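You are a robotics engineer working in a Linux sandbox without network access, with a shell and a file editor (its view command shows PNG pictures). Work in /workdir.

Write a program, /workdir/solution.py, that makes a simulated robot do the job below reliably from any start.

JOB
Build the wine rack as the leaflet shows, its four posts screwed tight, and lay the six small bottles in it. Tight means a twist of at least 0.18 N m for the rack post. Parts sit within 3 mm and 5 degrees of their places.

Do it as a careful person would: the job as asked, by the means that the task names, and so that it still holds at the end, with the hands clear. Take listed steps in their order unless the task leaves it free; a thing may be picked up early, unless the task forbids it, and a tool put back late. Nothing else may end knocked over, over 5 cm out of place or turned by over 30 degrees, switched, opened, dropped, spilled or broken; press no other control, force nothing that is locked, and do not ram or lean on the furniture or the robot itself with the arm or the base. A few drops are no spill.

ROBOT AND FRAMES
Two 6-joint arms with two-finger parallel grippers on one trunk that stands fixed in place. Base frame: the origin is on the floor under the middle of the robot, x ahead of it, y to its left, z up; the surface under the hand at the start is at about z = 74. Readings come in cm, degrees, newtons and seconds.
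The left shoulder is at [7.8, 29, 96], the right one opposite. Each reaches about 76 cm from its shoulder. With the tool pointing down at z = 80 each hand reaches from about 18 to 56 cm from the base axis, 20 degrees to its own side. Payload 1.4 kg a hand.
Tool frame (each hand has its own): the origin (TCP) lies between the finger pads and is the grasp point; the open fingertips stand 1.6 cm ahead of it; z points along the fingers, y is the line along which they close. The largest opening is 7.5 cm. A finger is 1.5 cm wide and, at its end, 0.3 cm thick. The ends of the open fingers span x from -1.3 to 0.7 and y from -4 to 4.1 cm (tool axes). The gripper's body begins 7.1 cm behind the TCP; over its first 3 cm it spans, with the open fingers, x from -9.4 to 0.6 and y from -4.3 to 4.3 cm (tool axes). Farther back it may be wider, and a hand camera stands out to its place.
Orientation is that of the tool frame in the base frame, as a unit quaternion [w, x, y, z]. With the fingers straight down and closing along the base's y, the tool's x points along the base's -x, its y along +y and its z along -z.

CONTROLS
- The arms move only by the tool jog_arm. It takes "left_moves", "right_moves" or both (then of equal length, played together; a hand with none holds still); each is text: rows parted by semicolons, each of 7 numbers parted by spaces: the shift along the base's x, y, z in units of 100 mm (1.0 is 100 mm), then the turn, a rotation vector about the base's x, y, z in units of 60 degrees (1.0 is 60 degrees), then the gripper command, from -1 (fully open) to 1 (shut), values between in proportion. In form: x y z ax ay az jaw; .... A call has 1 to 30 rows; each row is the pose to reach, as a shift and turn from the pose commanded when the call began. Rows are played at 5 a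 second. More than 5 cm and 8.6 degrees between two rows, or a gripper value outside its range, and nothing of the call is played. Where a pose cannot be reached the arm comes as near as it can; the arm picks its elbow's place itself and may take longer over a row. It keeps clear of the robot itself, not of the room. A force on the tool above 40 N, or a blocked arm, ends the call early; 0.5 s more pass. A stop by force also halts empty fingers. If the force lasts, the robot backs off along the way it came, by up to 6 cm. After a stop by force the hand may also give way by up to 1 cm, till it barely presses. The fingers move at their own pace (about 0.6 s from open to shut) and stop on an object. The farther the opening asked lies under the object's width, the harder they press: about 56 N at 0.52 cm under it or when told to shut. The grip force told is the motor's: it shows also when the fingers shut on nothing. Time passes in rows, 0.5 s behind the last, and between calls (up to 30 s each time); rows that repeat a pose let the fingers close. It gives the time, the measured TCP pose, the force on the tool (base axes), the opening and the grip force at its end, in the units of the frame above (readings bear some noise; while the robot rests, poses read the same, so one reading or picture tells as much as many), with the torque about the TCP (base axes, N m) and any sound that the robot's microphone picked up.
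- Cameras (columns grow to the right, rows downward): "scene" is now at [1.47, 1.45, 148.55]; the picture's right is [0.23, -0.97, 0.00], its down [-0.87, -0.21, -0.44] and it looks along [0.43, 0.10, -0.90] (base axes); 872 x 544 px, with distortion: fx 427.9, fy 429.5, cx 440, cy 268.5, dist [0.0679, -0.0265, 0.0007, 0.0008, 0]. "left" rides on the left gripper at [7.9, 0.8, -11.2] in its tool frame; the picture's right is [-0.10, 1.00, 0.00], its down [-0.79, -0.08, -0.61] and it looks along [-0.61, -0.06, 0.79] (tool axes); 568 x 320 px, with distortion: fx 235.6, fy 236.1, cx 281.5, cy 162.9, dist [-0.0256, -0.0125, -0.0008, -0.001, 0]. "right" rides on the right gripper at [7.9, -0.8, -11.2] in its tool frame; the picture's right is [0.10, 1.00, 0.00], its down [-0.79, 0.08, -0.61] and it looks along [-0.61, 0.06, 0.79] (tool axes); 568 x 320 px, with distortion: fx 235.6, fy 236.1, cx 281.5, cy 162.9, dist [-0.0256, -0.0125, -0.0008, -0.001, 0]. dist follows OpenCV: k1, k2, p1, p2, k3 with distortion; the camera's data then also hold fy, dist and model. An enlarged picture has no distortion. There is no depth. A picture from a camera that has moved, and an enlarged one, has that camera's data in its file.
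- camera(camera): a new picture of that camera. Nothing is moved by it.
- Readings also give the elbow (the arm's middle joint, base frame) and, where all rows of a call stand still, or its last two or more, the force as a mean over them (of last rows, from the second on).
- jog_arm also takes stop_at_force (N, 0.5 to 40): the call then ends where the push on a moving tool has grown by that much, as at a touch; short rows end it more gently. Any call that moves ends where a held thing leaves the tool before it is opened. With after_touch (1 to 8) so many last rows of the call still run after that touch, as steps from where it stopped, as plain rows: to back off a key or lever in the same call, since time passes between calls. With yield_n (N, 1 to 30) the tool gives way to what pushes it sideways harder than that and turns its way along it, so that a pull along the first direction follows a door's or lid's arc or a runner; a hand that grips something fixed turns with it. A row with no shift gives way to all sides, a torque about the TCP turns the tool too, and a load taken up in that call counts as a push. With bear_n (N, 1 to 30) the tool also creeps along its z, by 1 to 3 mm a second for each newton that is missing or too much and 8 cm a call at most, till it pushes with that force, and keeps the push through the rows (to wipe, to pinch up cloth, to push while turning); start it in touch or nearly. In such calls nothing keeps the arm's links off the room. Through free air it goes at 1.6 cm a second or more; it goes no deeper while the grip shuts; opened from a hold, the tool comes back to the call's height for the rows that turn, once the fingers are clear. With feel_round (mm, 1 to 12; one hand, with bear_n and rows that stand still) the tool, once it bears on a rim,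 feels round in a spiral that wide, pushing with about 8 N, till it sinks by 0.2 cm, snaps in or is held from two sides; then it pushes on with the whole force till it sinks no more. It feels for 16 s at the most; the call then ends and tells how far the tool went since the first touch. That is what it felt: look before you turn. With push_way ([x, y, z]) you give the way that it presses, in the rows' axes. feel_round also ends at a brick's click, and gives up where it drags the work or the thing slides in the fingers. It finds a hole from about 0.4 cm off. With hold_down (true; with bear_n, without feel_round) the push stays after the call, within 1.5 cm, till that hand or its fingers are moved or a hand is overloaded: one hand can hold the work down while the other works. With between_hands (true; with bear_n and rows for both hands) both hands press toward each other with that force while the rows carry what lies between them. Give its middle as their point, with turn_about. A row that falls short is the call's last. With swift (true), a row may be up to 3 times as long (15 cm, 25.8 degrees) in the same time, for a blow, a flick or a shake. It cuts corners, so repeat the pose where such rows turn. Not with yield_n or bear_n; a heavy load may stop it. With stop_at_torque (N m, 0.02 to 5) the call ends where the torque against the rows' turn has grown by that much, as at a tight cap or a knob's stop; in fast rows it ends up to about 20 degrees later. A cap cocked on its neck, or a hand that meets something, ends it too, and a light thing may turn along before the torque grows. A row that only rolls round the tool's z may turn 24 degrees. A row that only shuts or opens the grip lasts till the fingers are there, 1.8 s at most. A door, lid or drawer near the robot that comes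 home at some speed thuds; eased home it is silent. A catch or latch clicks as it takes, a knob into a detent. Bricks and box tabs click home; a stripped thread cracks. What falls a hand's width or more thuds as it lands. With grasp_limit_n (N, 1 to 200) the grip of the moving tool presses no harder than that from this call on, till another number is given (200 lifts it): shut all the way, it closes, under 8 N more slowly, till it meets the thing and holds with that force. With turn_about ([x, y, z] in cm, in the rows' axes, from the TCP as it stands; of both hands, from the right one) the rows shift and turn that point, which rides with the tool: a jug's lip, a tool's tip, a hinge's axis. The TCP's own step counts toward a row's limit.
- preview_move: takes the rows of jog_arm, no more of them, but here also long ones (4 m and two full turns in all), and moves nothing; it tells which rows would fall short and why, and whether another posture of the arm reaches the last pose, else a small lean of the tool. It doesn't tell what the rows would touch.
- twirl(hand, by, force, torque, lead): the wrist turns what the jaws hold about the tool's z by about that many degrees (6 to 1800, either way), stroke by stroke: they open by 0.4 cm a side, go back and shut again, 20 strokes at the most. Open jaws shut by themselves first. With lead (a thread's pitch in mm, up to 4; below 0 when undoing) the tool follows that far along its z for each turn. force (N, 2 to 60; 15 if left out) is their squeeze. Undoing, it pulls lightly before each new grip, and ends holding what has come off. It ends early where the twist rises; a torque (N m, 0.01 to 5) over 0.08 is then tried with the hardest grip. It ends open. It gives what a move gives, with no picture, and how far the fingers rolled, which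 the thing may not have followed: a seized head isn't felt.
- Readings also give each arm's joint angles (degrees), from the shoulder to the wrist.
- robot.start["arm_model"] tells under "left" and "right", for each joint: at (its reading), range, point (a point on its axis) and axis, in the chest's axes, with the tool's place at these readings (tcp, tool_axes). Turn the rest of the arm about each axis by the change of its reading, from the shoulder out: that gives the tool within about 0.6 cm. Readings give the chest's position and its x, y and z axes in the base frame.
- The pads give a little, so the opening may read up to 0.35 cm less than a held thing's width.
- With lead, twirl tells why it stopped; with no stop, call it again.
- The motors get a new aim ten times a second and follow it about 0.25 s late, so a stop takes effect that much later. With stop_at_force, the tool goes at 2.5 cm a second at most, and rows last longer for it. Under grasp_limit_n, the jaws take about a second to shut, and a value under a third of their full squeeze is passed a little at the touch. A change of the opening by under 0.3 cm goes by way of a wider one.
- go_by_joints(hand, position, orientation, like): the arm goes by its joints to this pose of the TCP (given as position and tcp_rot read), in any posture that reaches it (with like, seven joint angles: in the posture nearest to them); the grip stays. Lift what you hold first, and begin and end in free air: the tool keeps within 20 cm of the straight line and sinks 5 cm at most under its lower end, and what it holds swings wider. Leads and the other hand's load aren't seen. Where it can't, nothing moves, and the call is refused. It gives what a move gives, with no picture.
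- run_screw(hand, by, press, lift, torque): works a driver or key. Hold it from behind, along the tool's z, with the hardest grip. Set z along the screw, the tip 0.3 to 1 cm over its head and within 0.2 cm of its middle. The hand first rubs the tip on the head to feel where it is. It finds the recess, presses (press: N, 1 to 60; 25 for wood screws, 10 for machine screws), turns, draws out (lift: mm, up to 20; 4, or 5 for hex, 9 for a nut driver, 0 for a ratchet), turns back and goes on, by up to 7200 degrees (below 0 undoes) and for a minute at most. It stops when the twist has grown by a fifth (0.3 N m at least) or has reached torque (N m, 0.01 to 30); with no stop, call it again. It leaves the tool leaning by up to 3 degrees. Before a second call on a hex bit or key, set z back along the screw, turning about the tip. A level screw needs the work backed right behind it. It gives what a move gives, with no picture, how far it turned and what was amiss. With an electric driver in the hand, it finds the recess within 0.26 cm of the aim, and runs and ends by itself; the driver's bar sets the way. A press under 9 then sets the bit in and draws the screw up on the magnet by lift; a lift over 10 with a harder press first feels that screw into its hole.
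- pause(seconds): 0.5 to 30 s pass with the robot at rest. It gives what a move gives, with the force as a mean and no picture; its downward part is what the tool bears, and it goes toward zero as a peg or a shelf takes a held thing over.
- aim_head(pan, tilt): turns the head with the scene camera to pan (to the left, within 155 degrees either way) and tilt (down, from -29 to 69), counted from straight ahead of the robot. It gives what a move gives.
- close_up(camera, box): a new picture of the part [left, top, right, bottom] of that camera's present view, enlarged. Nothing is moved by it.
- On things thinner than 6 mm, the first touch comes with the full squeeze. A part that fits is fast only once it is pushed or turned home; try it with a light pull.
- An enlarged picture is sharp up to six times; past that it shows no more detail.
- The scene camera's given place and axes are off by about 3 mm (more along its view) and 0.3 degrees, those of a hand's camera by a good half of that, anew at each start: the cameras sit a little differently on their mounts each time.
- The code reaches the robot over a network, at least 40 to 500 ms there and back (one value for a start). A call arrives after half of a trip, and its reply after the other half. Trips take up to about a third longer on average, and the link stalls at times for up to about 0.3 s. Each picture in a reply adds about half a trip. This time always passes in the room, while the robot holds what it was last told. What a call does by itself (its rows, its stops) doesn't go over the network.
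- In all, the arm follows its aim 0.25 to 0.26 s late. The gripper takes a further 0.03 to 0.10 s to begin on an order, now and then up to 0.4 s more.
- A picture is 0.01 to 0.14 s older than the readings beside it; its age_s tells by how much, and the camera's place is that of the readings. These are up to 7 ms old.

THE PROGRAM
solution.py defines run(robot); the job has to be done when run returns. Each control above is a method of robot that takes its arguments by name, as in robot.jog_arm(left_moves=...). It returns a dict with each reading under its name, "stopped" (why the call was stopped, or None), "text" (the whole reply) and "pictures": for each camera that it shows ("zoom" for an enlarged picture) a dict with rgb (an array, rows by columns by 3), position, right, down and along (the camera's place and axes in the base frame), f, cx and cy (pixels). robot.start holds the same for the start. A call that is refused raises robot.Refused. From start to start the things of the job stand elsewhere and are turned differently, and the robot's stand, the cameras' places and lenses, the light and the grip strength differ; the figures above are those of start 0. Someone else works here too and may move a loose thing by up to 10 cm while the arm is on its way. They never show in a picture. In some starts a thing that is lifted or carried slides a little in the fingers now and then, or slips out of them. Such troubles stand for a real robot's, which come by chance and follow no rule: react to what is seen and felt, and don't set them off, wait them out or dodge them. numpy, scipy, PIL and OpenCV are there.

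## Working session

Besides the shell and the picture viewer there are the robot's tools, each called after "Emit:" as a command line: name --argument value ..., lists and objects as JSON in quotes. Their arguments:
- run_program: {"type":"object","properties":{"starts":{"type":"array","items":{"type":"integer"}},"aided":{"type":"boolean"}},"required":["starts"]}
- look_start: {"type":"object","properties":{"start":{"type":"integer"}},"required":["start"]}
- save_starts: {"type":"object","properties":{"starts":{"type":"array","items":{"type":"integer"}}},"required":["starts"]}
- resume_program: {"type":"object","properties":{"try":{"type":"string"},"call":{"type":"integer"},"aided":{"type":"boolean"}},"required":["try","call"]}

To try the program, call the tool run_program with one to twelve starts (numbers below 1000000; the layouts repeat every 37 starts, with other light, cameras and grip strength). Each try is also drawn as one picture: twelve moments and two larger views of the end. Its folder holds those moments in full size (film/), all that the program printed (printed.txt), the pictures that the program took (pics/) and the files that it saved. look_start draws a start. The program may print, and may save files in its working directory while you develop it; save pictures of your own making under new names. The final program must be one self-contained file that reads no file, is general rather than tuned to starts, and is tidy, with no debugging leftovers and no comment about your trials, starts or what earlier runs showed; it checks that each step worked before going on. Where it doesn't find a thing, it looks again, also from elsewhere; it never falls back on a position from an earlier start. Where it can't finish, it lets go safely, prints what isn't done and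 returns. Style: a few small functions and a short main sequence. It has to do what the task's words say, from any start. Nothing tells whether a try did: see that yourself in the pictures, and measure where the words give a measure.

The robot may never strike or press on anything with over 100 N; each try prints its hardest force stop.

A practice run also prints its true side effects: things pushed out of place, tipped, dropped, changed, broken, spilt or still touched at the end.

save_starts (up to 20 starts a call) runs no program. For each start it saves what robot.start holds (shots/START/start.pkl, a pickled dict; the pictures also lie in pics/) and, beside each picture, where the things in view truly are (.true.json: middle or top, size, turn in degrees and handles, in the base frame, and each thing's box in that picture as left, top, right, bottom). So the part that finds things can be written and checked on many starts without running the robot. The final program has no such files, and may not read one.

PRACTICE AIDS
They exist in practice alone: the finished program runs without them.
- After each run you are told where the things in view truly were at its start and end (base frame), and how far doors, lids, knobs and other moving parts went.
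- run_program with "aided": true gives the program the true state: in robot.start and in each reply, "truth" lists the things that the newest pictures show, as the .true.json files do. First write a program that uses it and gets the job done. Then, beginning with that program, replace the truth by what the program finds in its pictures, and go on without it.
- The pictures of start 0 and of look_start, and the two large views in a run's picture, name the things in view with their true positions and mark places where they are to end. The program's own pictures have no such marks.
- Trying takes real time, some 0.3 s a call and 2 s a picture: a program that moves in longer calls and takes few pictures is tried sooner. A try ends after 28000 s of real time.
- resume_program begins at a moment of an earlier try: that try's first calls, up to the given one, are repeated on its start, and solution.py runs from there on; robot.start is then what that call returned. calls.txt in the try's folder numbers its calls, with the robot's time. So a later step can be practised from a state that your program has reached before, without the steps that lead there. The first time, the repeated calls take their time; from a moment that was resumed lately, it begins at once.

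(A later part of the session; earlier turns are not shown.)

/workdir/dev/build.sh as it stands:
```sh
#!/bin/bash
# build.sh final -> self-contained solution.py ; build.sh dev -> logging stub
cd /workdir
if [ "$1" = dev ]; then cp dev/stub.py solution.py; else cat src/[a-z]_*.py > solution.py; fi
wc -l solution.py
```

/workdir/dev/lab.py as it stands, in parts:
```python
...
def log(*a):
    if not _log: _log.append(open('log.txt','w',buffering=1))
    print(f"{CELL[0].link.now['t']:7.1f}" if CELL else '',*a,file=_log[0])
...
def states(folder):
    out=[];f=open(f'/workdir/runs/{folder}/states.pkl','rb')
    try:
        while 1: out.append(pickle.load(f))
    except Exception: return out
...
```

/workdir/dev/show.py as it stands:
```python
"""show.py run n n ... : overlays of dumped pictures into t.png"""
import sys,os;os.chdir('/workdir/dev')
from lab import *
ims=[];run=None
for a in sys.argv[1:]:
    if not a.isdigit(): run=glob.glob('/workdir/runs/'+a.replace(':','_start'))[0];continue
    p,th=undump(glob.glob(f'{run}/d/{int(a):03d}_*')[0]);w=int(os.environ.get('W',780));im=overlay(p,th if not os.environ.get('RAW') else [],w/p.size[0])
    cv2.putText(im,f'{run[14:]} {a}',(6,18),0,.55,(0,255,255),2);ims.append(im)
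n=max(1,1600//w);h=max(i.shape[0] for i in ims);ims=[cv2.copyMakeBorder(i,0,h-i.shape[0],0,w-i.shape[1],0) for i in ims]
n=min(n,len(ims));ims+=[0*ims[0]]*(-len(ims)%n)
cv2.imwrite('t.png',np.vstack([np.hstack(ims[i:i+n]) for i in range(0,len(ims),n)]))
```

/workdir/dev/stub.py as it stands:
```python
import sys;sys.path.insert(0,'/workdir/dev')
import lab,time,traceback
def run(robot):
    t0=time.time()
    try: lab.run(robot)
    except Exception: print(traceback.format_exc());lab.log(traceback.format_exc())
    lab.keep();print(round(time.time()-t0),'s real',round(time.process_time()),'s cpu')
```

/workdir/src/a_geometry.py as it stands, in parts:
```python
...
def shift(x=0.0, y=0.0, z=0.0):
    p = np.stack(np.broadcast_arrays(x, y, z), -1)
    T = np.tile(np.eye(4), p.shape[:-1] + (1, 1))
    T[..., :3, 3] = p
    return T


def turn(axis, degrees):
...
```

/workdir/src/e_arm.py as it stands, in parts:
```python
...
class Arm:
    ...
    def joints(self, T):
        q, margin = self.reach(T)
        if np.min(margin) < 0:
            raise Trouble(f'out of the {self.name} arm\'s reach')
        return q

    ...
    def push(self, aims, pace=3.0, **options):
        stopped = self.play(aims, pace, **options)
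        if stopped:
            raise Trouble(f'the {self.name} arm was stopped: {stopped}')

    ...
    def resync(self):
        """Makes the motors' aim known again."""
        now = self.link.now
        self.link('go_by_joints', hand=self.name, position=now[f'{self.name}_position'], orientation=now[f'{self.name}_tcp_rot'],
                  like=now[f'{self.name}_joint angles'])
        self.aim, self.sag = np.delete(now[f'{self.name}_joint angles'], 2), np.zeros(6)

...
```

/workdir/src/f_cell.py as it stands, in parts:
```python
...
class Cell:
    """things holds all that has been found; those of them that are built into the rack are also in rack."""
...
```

```bash
cd /workdir; for s in 12 0 5; do echo == $s; grep -E "stroke|FINISH post|TROUBLE" runs/019_start$s/log.txt | sed -E 's/stopped in row ([0-9]+) \([a-z]+ hand\): the (torque grew|held thing left)[^;]*; the commanded pose is now the measured one/STOP\1 \2/; s/  +/ /g' | cut -c1-130 | awk '{ if ($0 ~ /None/) {n++; last=$0} else { if(n) print n" x ... "last; n=0; print } }'; done; cat runs/019_start12/printed.txt | head -20
```

```text
== 12
7 x ...  490.1 stroke None J6 -75.0 74.0 z 82.34 [0.05, 0.16, 0.09] [-3.6, -2.9, 1.1]
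 504.5 stroke STOP8 torque grew J6 -75.0 -36.0 z 82.44 [-0.02, -0.12, -0.24] [-0.2, 0.5, 0.1]
 521.0 stroke STOP22 held thing left J6 -75.0 43.0 z 82.84 [-0.06, 0.1, -0.07] [1.4, 0.2, -0.1]
 527.3 FINISH post(35,-19,82.2) miss [-0. 0. 0. -0. 0. -0.] true-model [-0.4 -0.47 0.04] yaw -164.0 tilt 0 | base true-model [-0.4
7 x ...  713.2 stroke None J6 80.0 -68.0 z 82.4 [0.13, 0.09, 0.07] [-4.9, 3.2, 1.5]
 729.2 stroke STOP20 torque grew J6 80.0 -39.0 z 82.46 [0.06, -0.04, -0.13] [0.8, -0.5, 0.2]
1 x ...  748.3 stroke None J6 81.0 -67.0 z 82.3 [-0.02, 0.0, 0.21] [-5.7, 2.9, 0.1]
 761.0 stroke STOP4 torque grew J6 81.0 71.0 z 82.74 [0.2, 0.07, -0.25] [-0.6, 2.4, 1.6]
1 x ...  777.2 stroke None J6 80.0 -68.0 z 82.34 [0.09, -0.16, 0.35] [-7.6, 1.4, 0.0]
 795.5 stroke STOP24 held thing left J6 79.0 -61.0 z 82.8 [-0.03, 0.1, -0.1] [1.2, -1.1, 1.0]
 815.8 stroke STOP17 torque grew J6 80.0 -22.0 z 82.2 [-0.06, 0.33, -0.37] [1.9, 0.5, 0.4]
 821.9 FINISH post(36,8,82.2) miss [-0. 0. 0. -0. 0. 0.] true-model [-0.21 -0.42 -0.02] yaw -5.0 tilt 0 | base true-model [-0.34 -
7 x ...  987.5 stroke None J6 -73.0 75.0 z 82.47 [-0.01, -0.11, 0.11] [-9.5, -2.2, 0.0]
 1002.7 stroke STOP10 torque grew J6 -73.0 -20.0 z 82.53 [-0.06, -0.07, -0.28] [-0.3, 0.6, 0.8]
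1 x ...  1020.4 stroke None J6 -74.0 73.0 z 82.44 [0.02, 0.05, 0.43] [-6.5, -2.4, 0.3]
 1034.0 stroke STOP6 torque grew J6 -74.0 -48.0 z 82.53 [0.05, 0.04, -0.29] [-0.8, 0.6, 0.9]
 1043.9 stroke STOP6 torque grew J6 -74.0 -49.0 z 82.56 [0.05, 0.03, -0.23] [-1.7, 0.0, 1.6]
 1049.9 FINISH post(46,-19,82.3) miss [0. 0. 0. 0. 0. 0.] true-model [-11.45 0.01 -0.06] yaw -164.0 tilt 0 | base true-model [-0.3
2 x ...  1124.6 stroke None J6 71.0 -76.0 z 82.28 [0.1, 0.52, 0.08] [-7.3, 3.2, -0.6]
 1138.5 stroke STOP4 torque grew J6 72.0 58.0 z 82.41 [0.23, 0.31, -0.13] [-2.8, 2.6, 0.2]
5 x ...  1226.1 stroke None J6 72.0 -76.0 z 82.47 [0.16, 0.22, 0.11] [-8.6, 2.0, 0.9]
 1242.5 stroke STOP14 torque grew J6 72.0 -10.0 z 82.6 [0.07, -0.13, -0.23] [0.0, 0.9, -0.4]
 1253.4 stroke STOP5 torque grew J6 72.0 56.0 z 82.63 [0.02, -0.07, -0.14] [-0.1, 0.5, 0.3]
 1259.6 FINISH post(47,8,82.3) miss [-0. -0. 0. -0. -0. 0.] true-model [-0.31 -0.53 -0.11] yaw 105.0 tilt 0 | base true-model [-0.
 1817.0 TROUBLE call 790 the bottle does not sit in its place
== 0
4 x ...  370.3 stroke None J6 -108.0 26.0 z 82.37 [-0.03, 0.08, 0.11] [-4.7, -5.2, 2.4]
 383.1 stroke STOP4 torque grew J6 -108.0 -95.0 z 82.44 [-0.08, 0.22, -0.08] [-1.9, -0.8, -1.0]
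1 x ...  399.9 stroke None J6 -107.0 27.0 z 82.12 [-0.01, 0.03, 0.14] [-3.5, -5.0, 0.9]
 412.7 stroke STOP4 torque grew J6 -108.0 -95.0 z 82.44 [-0.11, 0.34, -0.06] [-0.4, -0.1, -0.4]
4 x ...  477.1 stroke None J6 -107.0 25.0 z 82.46 [0.28, 0.1, 0.38] [-2.8, -4.5, 0.5]
 491.1 stroke STOP7 torque grew J6 -108.0 -79.0 z 82.4 [-0.05, 0.14, -0.27] [-1.7, -0.5, -0.1]
1 x ...  506.6 stroke None J6 -108.0 25.0 z 82.55 [0.31, 0.13, 0.49] [-3.2, -5.2, 0.2]
 520.6 stroke STOP7 torque grew J6 -108.0 -74.0 z 82.52 [-0.11, 0.09, -0.15] [-0.3, 0.0, 0.4]
 531.3 stroke STOP4 torque grew J6 -107.0 -96.0 z 82.38 [-0.1, -0.09, -0.37] [-1.0, 1.7, 1.0]
 537.6 FINISH post(36,-11,82.2) miss [ 0. 0. 0. 0. 0. -0.] true-model [-0.04 -0.25 0.02] yaw 12.0 tilt 0 | base true-model [-0.25 
1 x ...  591.4 stroke None J6 -83.0 71.0 z 82.62 [-0.24, 0.4, 0.13] [-6.0, -4.0, 0.9]
 606.6 stroke STOP4 torque grew J6 -75.0 -66.0 z 82.77 [-0.12, 0.32, -0.1] [-1.3, 0.0, -0.1]
6 x ...  708.7 stroke None J6 -76.0 73.0 z 82.42 [-0.04, -0.03, 0.08] [-8.5, -3.8, 0.9]
 723.1 stroke STOP6 torque grew J6 -76.0 -47.0 z 82.6 [0.1, 0.03, -0.2] [-0.7, 0.4, 0.1]
 736.5 stroke STOP12 torque grew J6 -76.0 -11.0 z 82.53 [0.13, -0.04, -0.3] [-1.4, -1.7, -0.6]
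 742.6 FINISH post(47,-11,82.2) miss [0. 0. 0. 0. 0. 0.] true-model [-11.08 -1. -0.05] yaw 12.0 tilt 0 | base true-model [-0.14 -0
2 x ...  814.8 stroke None J6 74.0 -75.0 z 82.2 [0.15, -0.32, 0.09] [-7.3, 0.2, -0.4]
 832.2 stroke STOP18 torque grew J6 74.0 -27.0 z 82.47 [0.15, -0.18, -0.12] [-0.5, -0.6, -0.5]
 852.0 stroke STOP23 torque grew J6 76.0 -65.0 z 82.43 [-0.09, -0.21, -0.09] [-0.2, 0.5, -0.1]
 857.9 FINISH post(35,16,82.2) miss [-0. 0. 0. -0. 0. 0.] true-model [-0.31 -0.21 0.29] yaw -158.0 tilt 0 | base true-model [-0.2 
8 x ...  1030.8 stroke None J6 75.0 -71.0 z 82.4 [0.03, -0.13, 0.38] [-8.6, -0.4, 0.9]
 1044.7 stroke STOP6 torque grew J6 75.0 52.0 z 82.49 [-0.07, -0.09, -0.21] [-0.4, 0.9, 1.0]
 1055.5 stroke STOP7 torque grew J6 75.0 51.0 z 82.65 [0.03, -0.07, -0.22] [-0.4, 1.0, 0.2]
 1061.7 FINISH post(46,16,82.3) miss [0. 0. 0. 0. 0. 0.] true-model [-0.24 -0.31 -0.1 ] yaw 174.0 tilt 0 | base true-model [-0.24 
 1287.5 TROUBLE call 546 the base is not where it was
 1287.5 TROUBLE call 546 out of the right arm's reach
 1287.5 TROUBLE call 546 out of the right arm's reach
 1287.5 TROUBLE call 546 out of the right arm's reach
 1287.5 TROUBLE call 546 out of the right arm's reach
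 1287.5 TROUBLE call 546 out of the right arm's reach
 1287.5 TROUBLE call 546 out of the right arm's reach
 1287.5 TROUBLE call 546 out of the right arm's reach
 1287.5 TROUBLE call 546 out of the right arm's reach
== 5
7 x ...  466.6 stroke None J6 -90.0 59.0 z 82.25 [-0.17, 0.22, 0.13] [-3.1, -2.1, 2.2]
 478.7 stroke STOP4 torque grew J6 -90.0 -77.0 z 82.36 [0.02, 0.37, -0.13] [-1.3, 0.7, 0.9]
2 x ...  512.6 stroke None J6 -90.0 58.0 z 82.31 [0.09, -0.05, 0.24] [-3.7, -4.6, 1.5]
 524.6 stroke STOP4 torque grew J6 -90.0 -80.0 z 82.36 [0.04, 0.18, -0.22] [-1.9, 0.7, 1.0]
 532.3 stroke STOP4 torque grew J6 -90.0 -80.0 z 82.22 [0.03, 0.16, -0.26] [-1.3, 1.6, 2.7]
 537.6 FINISH post(32,-26,82.1) miss [ 0. 0. 0. 0. 0. -0.] true-model [-0.56 0.19 0.09] yaw -11.0 tilt 0 | base true-model [-0.45 
7 x ...  720.6 stroke None J6 46.0 -104.0 z 82.36 [-0.09, 0.03, 0.06] [-4.4, 4.2, 0.2]
 736.6 stroke STOP13 torque grew J6 46.0 -25.0 z 82.4 [-0.01, -0.04, -0.25] [0.8, -0.2, 0.1]
 754.3 stroke STOP21 held thing left J6 47.0 -77.0 z 82.64 [0.07, 0.19, -0.05] [0.8, -0.3, 1.0]
 759.5 FINISH post(32,1,82.2) miss [0. 0. 0. 0. 0. 0.] true-model [-0.46 0.07 -0.01] yaw 69.0 tilt 0 | base true-model [-0.41 0.12
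8 x ...  919.3 stroke None J6 74.0 -74.0 z 82.3 [-0.01, 0.06, 0.14] [-5.2, 1.7, 1.8]
 938.5 stroke STOP23 held thing left J6 74.0 -62.0 z 82.79 [0.05, 0.11, -0.07] [1.2, -0.5, 1.1]
1 x ...  957.3 stroke None J6 73.0 -75.0 z 82.1 [0.07, -0.21, 0.06] [-9.2, 0.8, -0.4]
 974.6 stroke STOP20 torque grew J6 74.0 -42.0 z 82.5 [-0.02, 0.19, -0.08] [2.7, -0.9, -1.7]
 992.4 stroke STOP24 held thing left J6 74.0 -75.0 z 82.66 [-0.03, 0.07, -0.03] [1.7, -2.0, 0.0]
 993.1 TROUBLE call 420 the left arm was stopped: STOP1 held thing left
 1041.1 TROUBLE call 451 the base is not where it was
7 x ...  1300.7 stroke None J6 -79.0 70.0 z 82.24 [0.07, -0.31, 0.14] [-8.0, -1.3, 1.2]
 1319.4 stroke STOP23 torque grew J6 -79.0 67.0 z 82.42 [0.0, 0.03, -0.02] [0.4, 0.8, 0.3]
 1335.2 stroke STOP15 torque grew J6 -79.0 10.0 z 82.35 [0.05, -0.03, -0.26] [0.4, 0.5, -1.3]
 1340.2 FINISH post(42,-31,82.1) miss [0. 0. 0. 0. 0. 0.] true-model [-9.99 5.23 0.1 ] yaw -38.0 tilt 0 | base true-model [-0.28 0
 1340.2 TROUBLE call 589 no way to move a post
 1357.2 TROUBLE call 598 no way to move a post
 1366.4 TROUBLE call 606 no way to move a post
 1380.9 TROUBLE call 615 no way to move a post
 1400.0 TROUBLE call 626 no way to move a post
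 1418.6 TROUBLE call 636 no way to move a post
 1438.6 TROUBLE call 647 no way to move a post
trouble: the bottle does not sit in its place
done
2872 s real 165 s cpu
```

```bash
cd /workdir; cat > dev/t10.py <<'EOF'
import sys;sys.path.insert(0,'/workdir/dev')
from lab import *
folder,t0,t1,x,y,side=sys.argv[1],*map(float,sys.argv[2:6]),sys.argv[6]
last=None
for t,s,now in states(folder):
    if t0<=t<=t1:
        L=[r for r in now.get('truth',[]) if r['name']=='rack post']
        r=min(L,key=lambda r:norm(np.array(r['centre'][:2])-[x,y])) if L else {}
        row=(r.get('yaw'),r.get('centre'),r.get('tilt'))
        print(f"{t:7.1f}",row,'J6',now[side+'_joint angles'][-1],'w',now[side+'_width'],'F',now[side+'_finger_force'],'tq',now[side+'_torque'],'z',now[side+'_position'][2],(now.get('stopped') or '')[30:60])
EOF
python3 dev/t10.py 019_start12 460 528 35 -19 right; echo; python3 dev/t10.py 019_start5 895 994 42 0 left; grep -E "PICK" runs/019_start5/log.txt | cut -c1-100
```

```text
  462.4 (174.0, [34.9, -19.0, 82.4], 0) J6 -74.8 w 5.54 F 0.1 tq [-0.08, -0.07, -0.09] z 82.1 
  465.0 (174.0, [34.9, -19.0, 82.4], 0) J6 -75.4 w 2.44 F 25.1 tq [-0.07, -0.23, 0.01] z 82.12 
  471.2 (24.0, [34.9, -19.0, 82.3], 0) J6 73.4 w 2.42 F 26.3 tq [0.02, 0.08, 0.1] z 82.03 
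  472.2 (23.0, [34.9, -19.0, 82.3], 0) J6 73.6 w 2.42 F 25.6 tq [0.03, 0.03, -0.02] z 82.03 
  473.8 (23.0, [34.9, -19.0, 82.3], 0) J6 73.6 w 5.54 F 0.1 tq [0.0, -0.01, -0.03] z 82.03 
  479.5 (23.0, [34.9, -19.0, 82.3], 0) J6 -74.7 w 5.54 F 0.0 tq [-0.04, -0.08, -0.09] z 82.09 
  482.3 (23.0, [34.9, -19.0, 82.3], 0) J6 -75.2 w 2.42 F 25.6 tq [-0.05, -0.25, -0.09] z 82.07 
  490.1 (-127.0, [34.9, -19.0, 82.3], 0) J6 73.8 w 2.42 F 25.4 tq [0.05, 0.16, 0.09] z 82.03 
  491.1 (-128.0, [34.9, -19.0, 82.3], 0) J6 74.1 w 2.42 F 25.6 tq [0.05, 0.1, 0.0] z 82.02 
  492.7 (-128.0, [34.9, -19.0, 82.3], 0) J6 74.0 w 5.54 F 0.1 tq [0.0, -0.06, -0.06] z 82.03 
  498.3 (-128.0, [34.9, -19.0, 82.3], 0) J6 -74.9 w 5.54 F 0.0 tq [-0.06, -0.07, -0.06] z 82.14 
  501.1 (-128.0, [34.9, -19.0, 82.3], 0) J6 -75.5 w 2.42 F 26.0 tq [-0.02, -0.13, -0.04] z 82.16 
  504.5 (-164.0, [34.9, -19.0, 82.2], 0) J6 -36.4 w 2.44 F 26.5 tq [-0.02, -0.12, -0.24] z 82.02  the torque grew by the amount
  505.5 (-164.0, [34.9, -19.0, 82.2], 0) J6 -36.8 w 2.44 F 27.2 tq [0.05, -0.06, -0.25] z 82.02 
  507.1 (-164.0, [34.9, -19.0, 82.2], 0) J6 -38.1 w 5.54 F 0.0 tq [0.04, -0.05, -0.08] z 82.01 
  509.7 (-164.0, [34.9, -19.0, 82.2], 0) J6 -77.0 w 5.54 F 0.1 tq [-0.06, -0.12, -0.04] z 82.01 
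  510.9 (-164.0, [34.9, -19.0, 82.2], 0) J6 -77.2 w 5.54 F 0.0 tq [-0.08, 0.03, 0.08] z 81.98 
  512.2 (-164.0, [34.9, -19.0, 82.2], 0) J6 -76.3 w 5.54 F 0.0 tq [0.07, 0.05, 0.07] z 82.02 
  513.4 (-164.0, [34.9, -19.0, 82.2], 0) J6 -75.8 w 5.54 F 0.1 tq [0.06, 0.02, 0.1] z 82.14 
  516.0 (-164.0, [34.9, -19.1, 82.2], 0) J6 -75.3 w 2.44 F 25.7 tq [-0.07, 0.04, 0.07] z 82.15 
  521.0 (-164.0, [34.8, -19.0, 82.2], 0) J6 42.5 w 0.0 F 40.5 tq [-0.06, 0.1, -0.07] z 82.35 : the held thing left the tool
  522.0 (-164.0, [34.8, -19.0, 82.2], 0) J6 40.8 w 0.0 F 40.8 tq [-0.02, 0.12, 0.06] z 82.35 
  523.1 (-164.0, [34.8, -19.0, 82.2], 0) J6 40.7 w 0.0 F 40.6 tq [0.07, 0.13, -0.01] z 82.34 
  524.7 (-164.0, [34.8, -19.0, 82.2], 0) J6 40.7 w 1.51 F 0.1 tq [-0.11, 0.04, -0.07] z 82.36 
  527.3 (-164.0, [34.8, -19.0, 82.2], 0) J6 43.5 w 1.51 F 0.0 tq [0.04, -0.09, 0.1] z 88.84 
  527.3 (-164.0, [34.8, -19.0, 82.2], 0) J6 43.5 w 1.51 F 0.0 tq [0.04, -0.09, 0.1] z 88.84 

  895.7 (53.0, [43.0, 0.9, 82.3], 0) J6 78.4 w 2.42 F 22.0 tq [-0.14, -0.09, -0.06] z 82.45 
  901.3 (-95.0, [43.0, 0.9, 82.3], 0) J6 -68.8 w 2.45 F 22.6 tq [-0.06, 0.12, 0.12] z 82.4 
  902.1 (-96.0, [43.0, 0.9, 82.3], 0) J6 -69.3 w 2.45 F 23.2 tq [0.24, 0.45, -0.07] z 82.45 
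  903.4 (-95.0, [43.0, 0.9, 82.3], 0) J6 -68.8 w 5.53 F 0.0 tq [0.04, 0.11, -0.06] z 82.29 
  909.0 (-95.0, [43.0, 0.9, 82.3], 0) J6 78.1 w 5.53 F 0.0 tq [-0.07, -0.02, -0.03] z 82.4 
  912.1 (-95.0, [43.0, 0.9, 82.3], 0) J6 78.6 w 2.45 F 22.2 tq [-0.04, -0.12, -0.07] z 82.36 
  919.3 (170.0, [43.0, 0.9, 82.2], 0) J6 -69.1 w 2.45 F 23.5 tq [-0.01, 0.06, 0.14] z 82.35 
  920.1 (170.0, [43.0, 0.9, 82.2], 0) J6 -69.3 w 2.45 F 22.8 tq [0.18, 0.45, -0.16] z 82.37 
  921.4 (170.0, [43.0, 0.9, 82.2], 0) J6 -69.3 w 5.46 F 0.0 tq [0.0, 0.09, -0.06] z 82.18 
  927.0 (170.0, [43.0, 0.9, 82.2], 0) J6 77.9 w 5.46 F 0.1 tq [-0.12, -0.03, -0.05] z 82.56 
  929.8 (170.0, [43.0, 0.9, 82.2], 0) J6 78.4 w 2.45 F 22.7 tq [-0.09, -0.1, -0.05] z 82.53 
  938.5 (169.0, [43.0, 0.9, 82.2], 0) J6 -57.4 w 0.0 F 2.8 tq [0.05, 0.11, -0.07] z 82.83  the held thing left the tool;
  939.2 (169.0, [43.0, 0.9, 82.2], 0) J6 -57.0 w 0.0 F 44.7 tq [0.04, 0.14, -0.09] z 82.78 
  940.8 (169.0, [43.0, 0.9, 82.2], 0) J6 -56.9 w 5.46 F 0.0 tq [-0.08, 0.05, -0.04] z 82.48 
  946.2 (169.0, [43.0, 0.9, 82.2], 0) J6 78.4 w 5.46 F 0.1 tq [-0.13, -0.03, -0.05] z 82.55 
  947.1 (169.0, [43.0, 0.9, 82.2], 0) J6 78.4 w 5.46 F 0.2 tq [-0.17, -0.05, 0.06] z 82.34 
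  948.1 (169.0, [43.0, 0.9, 82.2], 0) J6 78.1 w 5.46 F 0.1 tq [0.0, 0.11, 0.06] z 82.41 
  949.1 (169.0, [43.0, 0.9, 82.2], 0) J6 78.0 w 5.46 F 0.1 tq [0.0, -0.13, 0.05] z 82.29 
  951.8 (169.0, [43.0, 0.9, 82.2], 0) J6 78.0 w 2.45 F 21.8 tq [-0.07, -0.16, -0.01] z 82.13 
  957.3 (169.0, [43.0, 1.0, 82.2], 0) J6 -70.2 w 1.75 F 22.1 tq [0.07, -0.21, 0.06] z 82.12 
  958.1 (169.0, [43.0, 1.0, 82.2], 0) J6 -70.0 w 0.94 F 1.6 tq [0.09, 0.01, -0.04] z 82.19 
  959.5 (169.0, [43.0, 1.0, 82.2], 0) J6 -70.0 w 5.46 F 0.1 tq [0.0, 0.11, -0.04] z 82.1 
  965.1 (169.0, [43.0, 1.0, 82.2], 0) J6 78.2 w 5.46 F 0.0 tq [-0.11, -0.05, -0.06] z 82.48 
  968.0 (169.0, [43.0, 0.9, 82.2], 0) J6 78.6 w 2.45 F 21.9 tq [-0.25, -0.25, -0.06] z 82.43 
  974.6 (168.0, [43.0, 0.9, 82.2], 0) J6 -37.4 w 2.1 F 21.1 tq [-0.02, 0.19, -0.08] z 82.48  the torque grew by the amount
  975.4 (168.0, [43.0, 0.9, 82.2], 0) J6 -36.3 w 2.06 F 21.9 tq [0.04, 0.16, -0.03] z 82.5 
  976.8 (168.0, [43.0, 0.9, 82.2], 0) J6 -36.4 w 5.46 F 0.0 tq [0.0, 0.11, 0.01] z 82.22 
  981.3 (168.0, [43.0, 0.9, 82.2], 0) J6 78.7 w 5.46 F 0.1 tq [-0.09, -0.03, -0.03] z 82.5 
  982.3 (168.0, [43.0, 0.9, 82.2], 0) J6 78.9 w 5.46 F 0.1 tq [0.01, -0.16, 0.02] z 82.4 
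  985.0 (168.0, [43.0, 0.9, 82.2], 0) J6 78.4 w 2.45 F 21.4 tq [-0.09, -0.39, 0.02] z 82.41 
  992.4 (168.0, [43.0, 1.0, 82.2], 0) J6 -70.5 w 0.0 F 44.4 tq [-0.03, 0.07, -0.03] z 82.71  the held thing left the tool;
  993.1 (168.0, [43.0, 1.0, 82.2], 0) J6 -70.5 w 0.0 F 44.4 tq [0.04, 0.01, 0.04] z 82.71 the held thing left the tool; 
  993.9 (168.0, [43.0, 1.0, 82.2], 0) J6 -71.0 w 0.0 F 44.8 tq [0.12, -0.03, 0.08] z 82.7 
   60.4 PICK call 28 r bottle rail(35,-39,76.2) g0 cost 0.9 -> [ 43.36 -12.57  75.51] FINAL [] true-
  133.7 PICK call 68 r neck rail(35,-34,76.7) g0 cost 0.6 -> [ 32.34 -12.56  75.58] FINAL [] true-mo
  259.1 PICK call 132 r post(58,-40,79.0) g0 cost 1.3 -> [ 32.36 -26.08  77.08] FINAL [] true-model 
  537.6 PICK call 248 l post(26,27,79.8) g0 cost 0.9 -> [32.46  0.94 77.22] FINAL [] true-model [-0.
  759.5 PICK call 335 l post(37,38,79.0) g0 cost 1.2 -> [43.44  0.83 77.12] FINAL [] true-model [-0.
 1008.0 PICK call 431 r post(43,1,82.3) g0 cost 1.1 -> [43.39  0.83 77.11] FINAL [] true-model [-0.3
 1088.2 PICK call 477 l post(22,-14,79.1) g3 cost 6.7 -> [ 26.46 -15.51  74.  ]  [] true-model [  9.
 1115.2 PICK call 499 r post(27,-15,78.9) g0 cost 1.5 -> [ 41.53 -30.82  77.16] FINAL [] true-model 
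```

```bash
cd /workdir; for s in 0 5 9; do echo == $s; grep -E "PICK|wiggle|watch|FINISH|TROUBLE" runs/019_start$s/log.txt | sed -E 's/\[ +/[/g; s/ +\]/]/g; s/  +/ /g' | awk '/PICK/{printf "\n%s %s %s %s: ", $1,$5,$6,$7} /wiggle/{printf "w%s ", $3} /watch/{printf "(%s %s %s|%s %s %s) ", substr($4,2),$5,$6,$7,$8,substr($9,1,length($9)-1)} /FINISH/{printf "FIN"} /TROUBLE/{printf "TR "}' | sed -E 's/0\././g' | cut -c1-900; echo; done
```

```text
== 0

7.3 l bottle rail(35,29,76.2): (.23 .01 4.79|.23 -.03 4.64) (-.35 -.16 3.99|-.35 -.27 3.64) (-.02 .06 1.08|-.02 .05 1.48) w.1 (-.17 .06 .12|-.17 .03 .07) FIN
129.6 l neck rail(35,24,76.7): (.51 -.37 4.89|.51 -.33 4.79) (.03 -.16 4.13|.03 -.26 4.09) (.03 .11 2.55|.03 -.09 2.46) w.1 (.1 .2 2.5|.07 .13 1.32) w.3 (.09 .28 2.49|.07 .15 1.36) w.6 (.11 .35 2.5|.08 .23 1.37) w.9 (.2 .33 5.01|.07 .24 2.3) (-.09 .05 2.52|-.09 -.14 2.56) w.1 (-.06 .07 2.52|-.07 -.12 2.58) w.3 (.01 .02 .26|.01 .17 -.29) w.6 (.1 -.13 1.38|.09 . 2.19) w.9 (.12 .27 4.45|.12 .41 4.35) (-.01 .16 2.5|-.01 -.04 2.56) w.1 (.11 .06 -.06|.11 .06 .04) FIN
252.9 r post(55,-23,79.0) g0: (1.27 -.07 4.78|1.17 -.09 4.78) (.27 -.04 2.79|.17 .03 2.79) (.14 .12 .54|.17 .16 .54) FIN
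537.6 r post(26,-41,79.8) g0: (1.11 -.46 5.42|.79 -.42 5.41) (.49 -.39 2.89|.39 -.31 2.89) (-.01 .02 .7|.02 -.04 .7) FIN
742.6 l post(26,16,79.0) g0: (-. -.16 5.17|-.11 -.25 5.17) (-.18 -.25 2.17|-.14 -.17 2.17) (.04 -.07 .35|.12 .03 .35) FIN
857.9 l post(50,45,79.8) g0: (.01 -.44 4.76|.04 -.31 4.76) (.12 . 2.84|.1 -.05 2.84) (.11 .15 .36|.05 .09 .36) FIN
1061.7 r bottle(33,-29,84.0) g4: (1.21 -.32 3.03|1.04 -.32 3.06) (.44 -.49 .84|.41 -.49 1.27) (-.15 -.13 .09|.02 -.13 .13) FIN
1115.4 l bottle(21,57,83.2) g2: (-.47 -1.37 3.86|-.28 -1.36 4.51) (.15 -.61 1.33|.24 -.61 1.51) (-.03 .16 .05|-.02 .16 .06) FIN
1175.3 l bottle(35,54,83.3) g4: (-.65 -1.61 3.48|-.92 -1.57 4.47) (-.09 -.26 1.32|.14 -.25 1.57) (-.05 -.06 .47|-.14 -.05 .16) (-.4 -.29 .89|-.29 -.29 1.15) (.06 .18 .48|.16 .18 .46) (-.42 -.2 .31|-.41 -.2 .54) (.17 .44 .72|.26 .44 .63) (-.29 -.24 .86|-.3 -.23 1.04) (.05 -.05 .29|.04 -.05 .22) FIN
1247.7 r bottle rail(35,-24,76.2): TR TR TR TR TR TR TR TR TR 

== 5

6.4 r bottle rail(35,-39,76.2): (.25 -.43 4.87|.25 -.22 4.79) (-.02 .19 4.32|-.02 .02 4.27) (-.04 .03 2.53|-.04 -.09 2.65) w.1 (-.03 .09 2.58|-.03 -.16 2.6) w.3 (-.05 .12 2.54|-.05 -.13 2.62) w.6 (-.02 .13 2.78|-.01 -.04 2.1) w.9 (-.3 .21 4.42|-.3 .27 4.45) (-.1 -.05 .03|-.09 -.12 .52) w.1 (-.04 -.03 .03|-.04 . -.03) FIN
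133.7 r neck rail(35,-34,76.7): (-.1 .02 4.92|-.09 -.04 4.79) (-.08 .04 4.35|-.08 -.3 4.35) (-.11 .18 1.43|-.08 .23 2.66) w.1 (-.12 .22 1.46|-.09 .3 2.66) w.3 (-.1 .16 .22|.01 .27 2.62) w.6 (-.25 .19 .12|-.04 .36 3.5) w.9 (-.28 .08 3.43|-.24 -.03 4.78) (-.07 .03 .16|-.03 -.02 1.71) w.1 (-.03 .06 .1|-.03 .11 .33) w.3 (-.03 .06 .1|-.03 .11 .28) w.6 (-. .15 .1|-. .09 .27) w.9 (.24 -.17 3.76|.24 -.05 4.04) (.21 -.08 2.68|.21 .1 2.6) w.1 (.2 -.03 2.71|.2 .12 2.66) w.3 (-.02 .13 .22|-.02 .07 .28) w.6 (-.14 .12 .18|-.14 .13 .02) FIN
259.1 r post(58,-40,79.0) g0: (.32 .25 5.54|.25 .12 5.54) (-.08 .23 2.74|-.09 .21 2.74) (-.06 -.27 1.12|-.03 -.18 1.12) w.1 (-.06 -.24 1.11|-.06 -.17 1.11) w.3 (-.01 -.18 1.23|.18 -.06 1.23) w.6 (-.03 -.11 1.21|-.05 -.08 1.21) w.9 (-.19 1.33 3.28|-.28 1.09 3.28) (.04 -.31 1.08|.01 -.27 1.08) w.1 (.05 -.32 1.14|-.08 -.1 1.13) w.3 (.06 -.28 1.15|.01 -.23 1.15) w.6 (.08 -.21 1.2|.23 -.21 1.2) w.9 (-. . 2.55|-.02 .02 2.55) (-. .07 .53|-.06 .07 .53) FIN
537.6 l post(26,27,79.8) g0: (-.02 .21 5.04|.06 .18 5.04) (.13 .09 3.16|.1 -. 3.16) (-.11 -.37 .91|-.05 -.21 .9) w.1 (-.1 -.34 .91|-.03 -.2 .91) w.3 (-.08 -.32 .91|-.06 -.21 .91) w.6 (.69 .53 .96|.48 .43 .95) w.9 (-.17 -.09 2.26|-.12 -.07 2.26) (-.13 -.03 .44|-.11 -.01 .44) FIN
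759.5 l post(37,38,79.0) g0: (-.43 -.02 5.36|-.34 -.07 5.35) (-.04 .18 2.65|-.05 .16 2.65) (-.06 .01 .35|-.09 .09 .35) TR 
1008.0 r post(43,1,82.3) g0: TR 
1088.2 l post(22,-14,79.1) g3: 
1115.2 r post(27,-15,78.9) g0: (-.33 -.19 4.99|-.22 -.08 4.98) (.05 .05 2.94|.05 -.06 2.94) (.19 -.18 1.06|.23 -.21 1.06) w.1 (.2 -.17 1.11|.25 -.25 1.11) w.3 (.16 -.12 1.1|.21 -.12 1.1) w.6 (.14 -.04 1.1|.17 .02 1.1) w.9 (.02 -.01 2.71|-.03 . 2.71) (-.07 .04 .47|-.07 .04 .47) FINTR TR TR TR TR TR TR 

== 9

67.5 r post(36,-13,79.0) g0: 
296.9 r bottle rail(40,-23,76.2): (.62 .24 4.95|.62 .28 4.88) (.25 -.07 3.98|.25 -.24 3.83) (.07 -.59 2.67|.07 -.62 2.69) w.1 (.05 -.53 2.62|.05 -.53 2.73) w.3 (-.04 -.2 2.63|-.04 -.24 2.7) w.6 (-.05 .03 .1|-.05 .09 .11) FIN
374.1 l neck rail(40,24,76.7): (-.08 -.15 5.16|-.08 -.09 5.13) (-.12 -.08 4.02|-.12 -.22 3.79) (.59 .27 2.1|.47 .25 4.68) w.1 (.49 .34 2.25|.41 .24 4.28) w.3 (.43 .38 2.35|.38 .24 3.93) w.6 (.38 .39 2.42|.34 .24 3.76) w.9 (.44 -.12 3.35|.41 -.07 4.48) (.23 .27 2.41|.21 .32 3.34) w.1 (.19 .28 2.45|.18 .35 3.29) w.3 (.16 .29 2.49|.15 .34 3.26) w.6 (.11 .31 2.5|.1 .36 3.19) w.9 (.27 -.16 3.47|.25 -.23 4.54) (.17 .11 .14|.02 .22 2.94) w.1 (.23 .03 1.75|.19 .34 3.11) w.3 (.18 .1 2.38|.17 .39 2.92) w.6 (.16 .11 2.46|.15 .41 2.92) w.9 TR TR TR TR TR TR TR TR TR 
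```

```bash
cd /workdir
cat > solution.py <<'EOF'
import sys;sys.path.insert(0,'/workdir/dev')
from lab import *
def run(robot):
    c=Cell(robot);arm=c.arms[robot.start['t']>1e9 or 1];arm.resync()
    T=shift(40,-15,92)@turn('z',20)@turn('y',180+10)
    q=arm.joints(T);arm.push([q]*3);log('q',q)
    def go(aims): arm.push(aims,4.8);return arm.reading-q
    s=np.array([1,1,-1,1,1,1.])
    for k in range(2):
        a=go([q+2.5*s]*2);b=go([q-2.5*s]*2);sag=-(a+b)/2;lag=2.5-(a-b)/2*s;log('sag',sag,'lag',lag)
    a=go([q+2.5*s]*5);b=go([q-2.5*s]*5);log('long sag',-(a+b)/2,'lag',2.5-(a-b)/2*s)
    a=go(np.linspace(q-2.5*s,q+2.5*s,15));b=go(np.linspace(q+2.5*s,q-2.5*s,15));log('slow sag',-(a+b)/2,'lag',2.5-(a-b)/2*s)
    m=q+sag
    go([m-(lag+1)*s]*2)
    for k in range(10): log('ramp',round(-.4+.2*k,1),go([m+(lag-.4+.2*k)*s]*2)*s)
    for P in (4,6):
        for e in (0,.3,.6):
            w=np.sin(2*np.pi*np.arange(1,2*P+P//2+1)/P)[:,None]
            log('dither',P,e,go([*(m+w*(lag+e)*s),m])*s,go([*(m-w*(lag+e)*s),m])*s)
    for P,n,hi,lo in ((2,12,1,-.3),(2,24,1,-.3),(4,12,.6,-.4),(4,24,.6,-.4)):
        for way in (1,-1):
            go([m+way*(lag+1)*s]*2)
            w=np.cos(2*np.pi*np.arange(n)/P)[:,None]*-way
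            log('degauss',P,n,go([*(m+w*(lag+np.linspace(hi,lo,n)[:,None])*s),m])*s)
EOF
```

```text
(no output)
```

Emit:
run_program --starts '[0,5]' --aided true

```text
start 0: the program ran to its end; ended at 121 s after 49 calls; force stops 0; side effects: none; picture: runs/020_start0/film.png
truly, at the start (base frame, cm): slate base middle [40.8, 2.2, 76.1], turned -86.0 degrees; neck rail middle [35.0, 23.5, 76.6], turned 0.0 degrees; bottle rail middle [35.0, 28.7, 76.2], turned 0.0 degrees; cross tie middle [43.5, 40.0, 75.4], turned -100.0 degrees; small merlot bottle middle [20.8, 56.7, 83.2], turned -153.0 degrees; small merlot bottle middle [35.0, 54.4, 83.2], turned -32.0 degrees; small merlot bottle middle [46.8, 55.5, 83.2], turned -107.0 degrees; neck rail middle [35.0, -18.5, 76.6], turned 0.0 degrees; bottle rail middle [35.0, -23.7, 76.2], turned 0.0 degrees; cross tie middle [46.8, -32.0, 75.4], turned 6.0 degrees; small merlot bottle middle [23.7, -7.8, 83.2], turned 61.0 degrees; small merlot bottle middle [32.6, -29.3, 84.0], turned -3.0 degrees; small merlot bottle middle [66.5, -42.1, 76.5], turned -96.0 degrees; rack post middle [50.1, 44.6, 79.8], turned -158.0 degrees; rack post middle [26.2, 15.7, 79.0], turned -132.0 degrees; rack post middle [54.9, -23.6, 79.0], turned -76.0 degrees
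truly, at the end (base frame, cm): slate base middle [40.8, 2.2, 76.1], turned -86.0 degrees; neck rail middle [35.0, 23.5, 76.6], turned 0.0 degrees; bottle rail middle [35.0, 28.7, 76.2], turned 0.0 degrees; cross tie middle [43.5, 40.0, 75.4], turned -100.0 degrees; small merlot bottle middle [20.8, 56.7, 83.2], turned -153.0 degrees; small merlot bottle middle [35.0, 54.4, 83.2], turned -32.0 degrees; small merlot bottle middle [46.8, 55.5, 83.2], turned -107.0 degrees; neck rail middle [35.0, -18.5, 76.6], turned 0.0 degrees; bottle rail middle [35.0, -23.7, 76.2], turned 0.0 degrees; cross tie middle [46.8, -32.0, 75.4], turned 6.0 degrees; small merlot bottle middle [23.7, -7.8, 83.2], turned 61.0 degrees; small merlot bottle middle [32.6, -29.3, 84.0], turned -3.0 degrees; small merlot bottle middle [66.5, -42.1, 76.5], turned -96.0 degrees; rack post middle [50.1, 44.6, 79.8], turned -158.0 degrees; rack post middle [26.2, 15.7, 79.0], turned -132.0 degrees; rack post middle [54.9, -23.6, 79.0], turned -76.0 degrees

start 5: the program ran to its end; ended at 110 s after 49 calls; force stops 0; side effects: none; picture: runs/020_start5/film.png
truly, at the start (base frame, cm): slate base middle [37.5, -12.5, 76.1], turned -90.0 degrees; neck rail middle [35.0, 8.5, 76.6], turned 0.0 degrees; bottle rail middle [35.0, 13.7, 76.2], turned 0.0 degrees; cross tie middle [43.5, 19.5, 75.4], turned 0.0 degrees; small merlot bottle middle [22.7, -2.8, 83.2], turned -172.0 degrees; small merlot bottle middle [29.3, 40.8, 83.2], turned -130.0 degrees; small merlot bottle middle [39.9, 25.1, 84.0], turned 109.0 degrees; neck rail middle [35.0, -33.5, 76.6], turned 0.0 degrees; bottle rail middle [35.0, -38.7, 76.2], turned 0.0 degrees; cross tie middle [25.5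, -56.7, 75.4], turned -111.0 degrees; small merlot bottle middle [43.6, -61.9, 83.2], turned 21.0 degrees; small merlot bottle middle [50.5, -26.6, 83.2], turned 72.0 degrees; small merlot bottle middle [45.9, -50.0, 84.0], turned 26.0 degrees; rack post middle [36.6, 38.0, 79.0], turned -100.0 degrees; rack post middle [25.6, 27.2, 79.8], turned 172.0 degrees; rack post middle [57.4, -39.6, 79.0], turned -112.0 degrees
truly, at the end (base frame, cm): slate base middle [37.5, -12.5, 76.1], turned -90.0 degrees; neck rail middle [35.0, 8.5, 76.6], turned 0.0 degrees; bottle rail middle [35.0, 13.7, 76.2], turned 0.0 degrees; cross tie middle [43.5, 19.5, 75.4], turned 0.0 degrees; small merlot bottle middle [22.7, -2.8, 83.2], turned -172.0 degrees; small merlot bottle middle [29.3, 40.8, 83.2], turned -130.0 degrees; small merlot bottle middle [39.9, 25.1, 84.0], turned 109.0 degrees; neck rail middle [35.0, -33.5, 76.6], turned 0.0 degrees; bottle rail middle [35.0, -38.7, 76.2], turned 0.0 degrees; cross tie middle [25.5, -56.7, 75.4], turned -111.0 degrees; small merlot bottle middle [43.6, -61.9, 83.2], turned 21.0 degrees; small merlot bottle middle [50.5, -26.6, 83.2], turned 72.0 degrees; small merlot bottle middle [45.9, -50.0, 84.0], turned 26.0 degrees; rack post middle [36.6, 38.0, 79.0], turned -100.0 degrees; rack post middle [25.6, 27.2, 79.8], turned 172.0 degrees; rack post middle [57.4, -39.6, 79.0], turned -112.0 degrees
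```

```bash
cd /workdir; for s in 0 5; do cat runs/020_start$s/log.txt | cut -c1-150; done
```

```text
    0.0    resync right [0. 0. 0. 0. 0. 0.]
    2.9 q [23.19 44.27 59.5  86.22 89.45  3.14]
    5.3 sag [ 0.04 -0.08 -0.4   5.32 -0.2  -0.16] lag [0.05 1.55 1.1  2.8  1.35 0.7 ]
    7.7 sag [-0.16  0.02 -0.45  5.27 -0.15 -0.06] lag [-0.05  1.75  0.95  2.75  1.4   0.9 ]
   11.4 long sag [ 0.04  0.17 -1.05  5.27 -0.1   0.04] lag [-0.05  1.9   1.05  2.75  1.15  0.6 ]
   19.0 slow sag [ 0.04 -0.23 -0.3   5.37 -0.05 -0.06] lag [0.55 1.8  1.2  2.75 1.3  0.7 ]
   21.5 ramp -0.4 [-1.09 -0.57 -0.5  -5.42 -0.25 -0.24]
   22.7 ramp -0.2 [-1.09 -0.47 -0.4  -5.42 -0.15 -0.14]
   23.9 ramp 0.0 [-0.69 -0.07 -0.3  -5.52  0.05  0.16]
   25.1 ramp 0.2 [-0.59  0.23  0.1  -5.62  0.15  0.26]
   26.4 ramp 0.4 [-0.29  0.33  0.2  -5.62  0.65  0.56]
   27.6 ramp 0.6 [-0.19  0.43  0.2  -5.62  0.65  0.66]
   28.8 ramp 0.8 [ 0.21  0.93  0.7  -5.62  1.15  1.16]
   30.0 ramp 1.0 [ 0.31  1.13  0.9  -5.72  1.25  1.26]
   31.2 ramp 1.2 [ 0.31  1.43  1.2  -5.72  1.25  1.36]
   32.4 ramp 1.4 [ 0.71  1.43  1.3  -5.72  1.65  1.76]
   38.4 dither 4 0 [ 0.21  1.03  0.2  -5.22  0.35  0.06] [ 0.11  0.93  0.2  -5.32  0.15 -0.04]
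   44.4 dither 4 0.3 [ 0.21  0.73 -0.   -5.22  0.05  0.06] [ 0.11  0.53 -0.2  -5.32 -0.15 -0.04]
   50.4 dither 4 0.6 [-0.09  0.13 -0.   -5.32 -0.05 -0.04] [-0.09  0.13 -0.7  -5.32 -0.15 -0.24]
   58.5 dither 6 0 [-0.09  0.13 -0.   -5.32 -0.15 -0.04] [-0.19  0.13 -0.   -5.32 -0.15 -0.14]
   66.4 dither 6 0.3 [-0.09  0.13 -0.1  -5.42  0.05 -0.04] [-0.09  0.13 -0.   -5.22 -0.15 -0.04]
   74.4 dither 6 0.6 [-0.09  0.33  0.7  -5.32  0.05  0.36] [-0.19  0.23 -0.5  -5.22 -0.25 -0.24]
   79.0 degauss 2 12 [ 0.01  0.83 -0.   -5.22  0.45  0.06]
   83.7 degauss 2 12 [-0.19 -0.77 -0.3  -5.32 -0.35 -0.14]
   90.6 degauss 2 24 [-0.09  0.83 -0.1  -5.32  0.15 -0.04]
   97.6 degauss 2 24 [-0.29 -0.47 -0.3  -5.32 -0.35 -0.04]
  102.2 degauss 4 12 [ 0.01  0.73  0.1  -5.22  0.15  0.06]
  106.9 degauss 4 12 [-0.29 -0.57 -0.2  -5.22 -0.35 -0.04]
  113.9 degauss 4 24 [-0.09  0.63 -0.   -5.22 -0.05 -0.04]
  120.9 degauss 4 24 [-0.19 -0.27  0.1  -5.32 -0.25  0.06]
    0.0    resync right [0. 0. 0. 0. 0. 0.]
    3.4 q [23.19 44.27 59.5  86.22 89.45  3.14]
    5.3 sag [-0.06  0.17 -1.25  0.97 -0.15 -0.16] lag [0.05 1.6  0.75 1.75 1.2  1.  ]
    7.2 sag [ 0.14  0.42 -1.45  1.17 -0.05  0.19] lag [-0.05  1.75  0.85  2.05  1.1   1.05]
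   10.3 long sag [-0.26  0.57 -1.7   1.02 -0.15 -0.21] lag [0.05 2.3  1.5  2.   0.9  0.85]
   17.4 slow sag [ 0.04 -0.13 -0.35  0.37 -0.    0.19] lag [0.55 2.2  1.55 2.05 0.95 1.05]
   19.4 ramp -0.4 [-0.99 -0.27 -0.   -0.22 -0.25 -0.34]
   20.3 ramp -0.2 [-0.69  0.23  0.5   0.28 -0.05 -0.14]
   21.3 ramp 0.0 [-0.39  0.53  0.8   0.48  0.05  0.36]
   22.2 ramp 0.2 [-0.29  0.83  1.2   0.48  0.15  0.56]
   23.2 ramp 0.4 [0.01 0.93 1.3  0.58 0.35 0.66]
   24.1 ramp 0.6 [0.31 1.13 1.5  0.58 0.75 0.86]
   25.1 ramp 0.8 [0.41 1.13 1.5  0.48 0.85 0.96]
   26.1 ramp 1.0 [0.81 1.23 1.5  0.58 1.15 1.76]
   27.0 ramp 1.2 [0.81 1.53 1.8  0.58 1.15 1.86]
   28.0 ramp 1.4 [1.11 1.73 2.2  0.58 1.55 1.96]
   33.5 dither 4 0 [0.51 1.23 1.2  0.38 0.25 0.56] [0.51 1.13 1.   0.48 0.15 0.46]
   39.0 dither 4 0.3 [ 0.41  1.03  1.    0.38 -0.05  0.16] [ 0.51  0.83  0.8   0.48 -0.05  0.26]
   44.5 dither 4 0.6 [ 0.41  0.83  0.9   0.48 -0.05  0.36] [ 0.21  0.83  1.4   0.48 -0.15  0.16]
   52.1 dither 6 0 [ 0.21  0.83  1.2   0.58 -0.15  0.16] [ 0.21  0.83  1.1   0.48 -0.15  0.16]
   59.6 dither 6 0.3 [0.31 0.83 1.1  0.48 0.05 0.36] [ 0.21  0.53  1.1   0.48 -0.05 -0.04]
   67.1 dither 6 0.6 [0.21 0.73 1.4  0.58 0.15 0.46] [ 0.31  0.73  0.7   0.28 -0.25 -0.14]
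   71.3 degauss 2 12 [0.31 1.13 0.6  0.08 0.25 0.56]
   75.4 degauss 2 12 [ 0.01 -0.37  0.5  -0.32 -0.35  0.06]
   81.9 degauss 2 24 [ 0.31  0.93  1.1  -0.12  0.25  0.46]
   88.4 degauss 2 24 [ 0.01 -0.17  0.8  -0.22 -0.35 -0.04]
   92.6 degauss 4 12 [0.21 1.33 1.2  0.18 0.05 0.36]
   96.7 degauss 4 12 [-0.09 -0.07  1.    0.18 -0.25 -0.04]
  103.2 degauss 4 24 [0.31 1.43 1.6  0.38 0.05 0.36]
  109.7 degauss 4 24 [ 0.01  0.23  1.2   0.28 -0.15  0.16]
```

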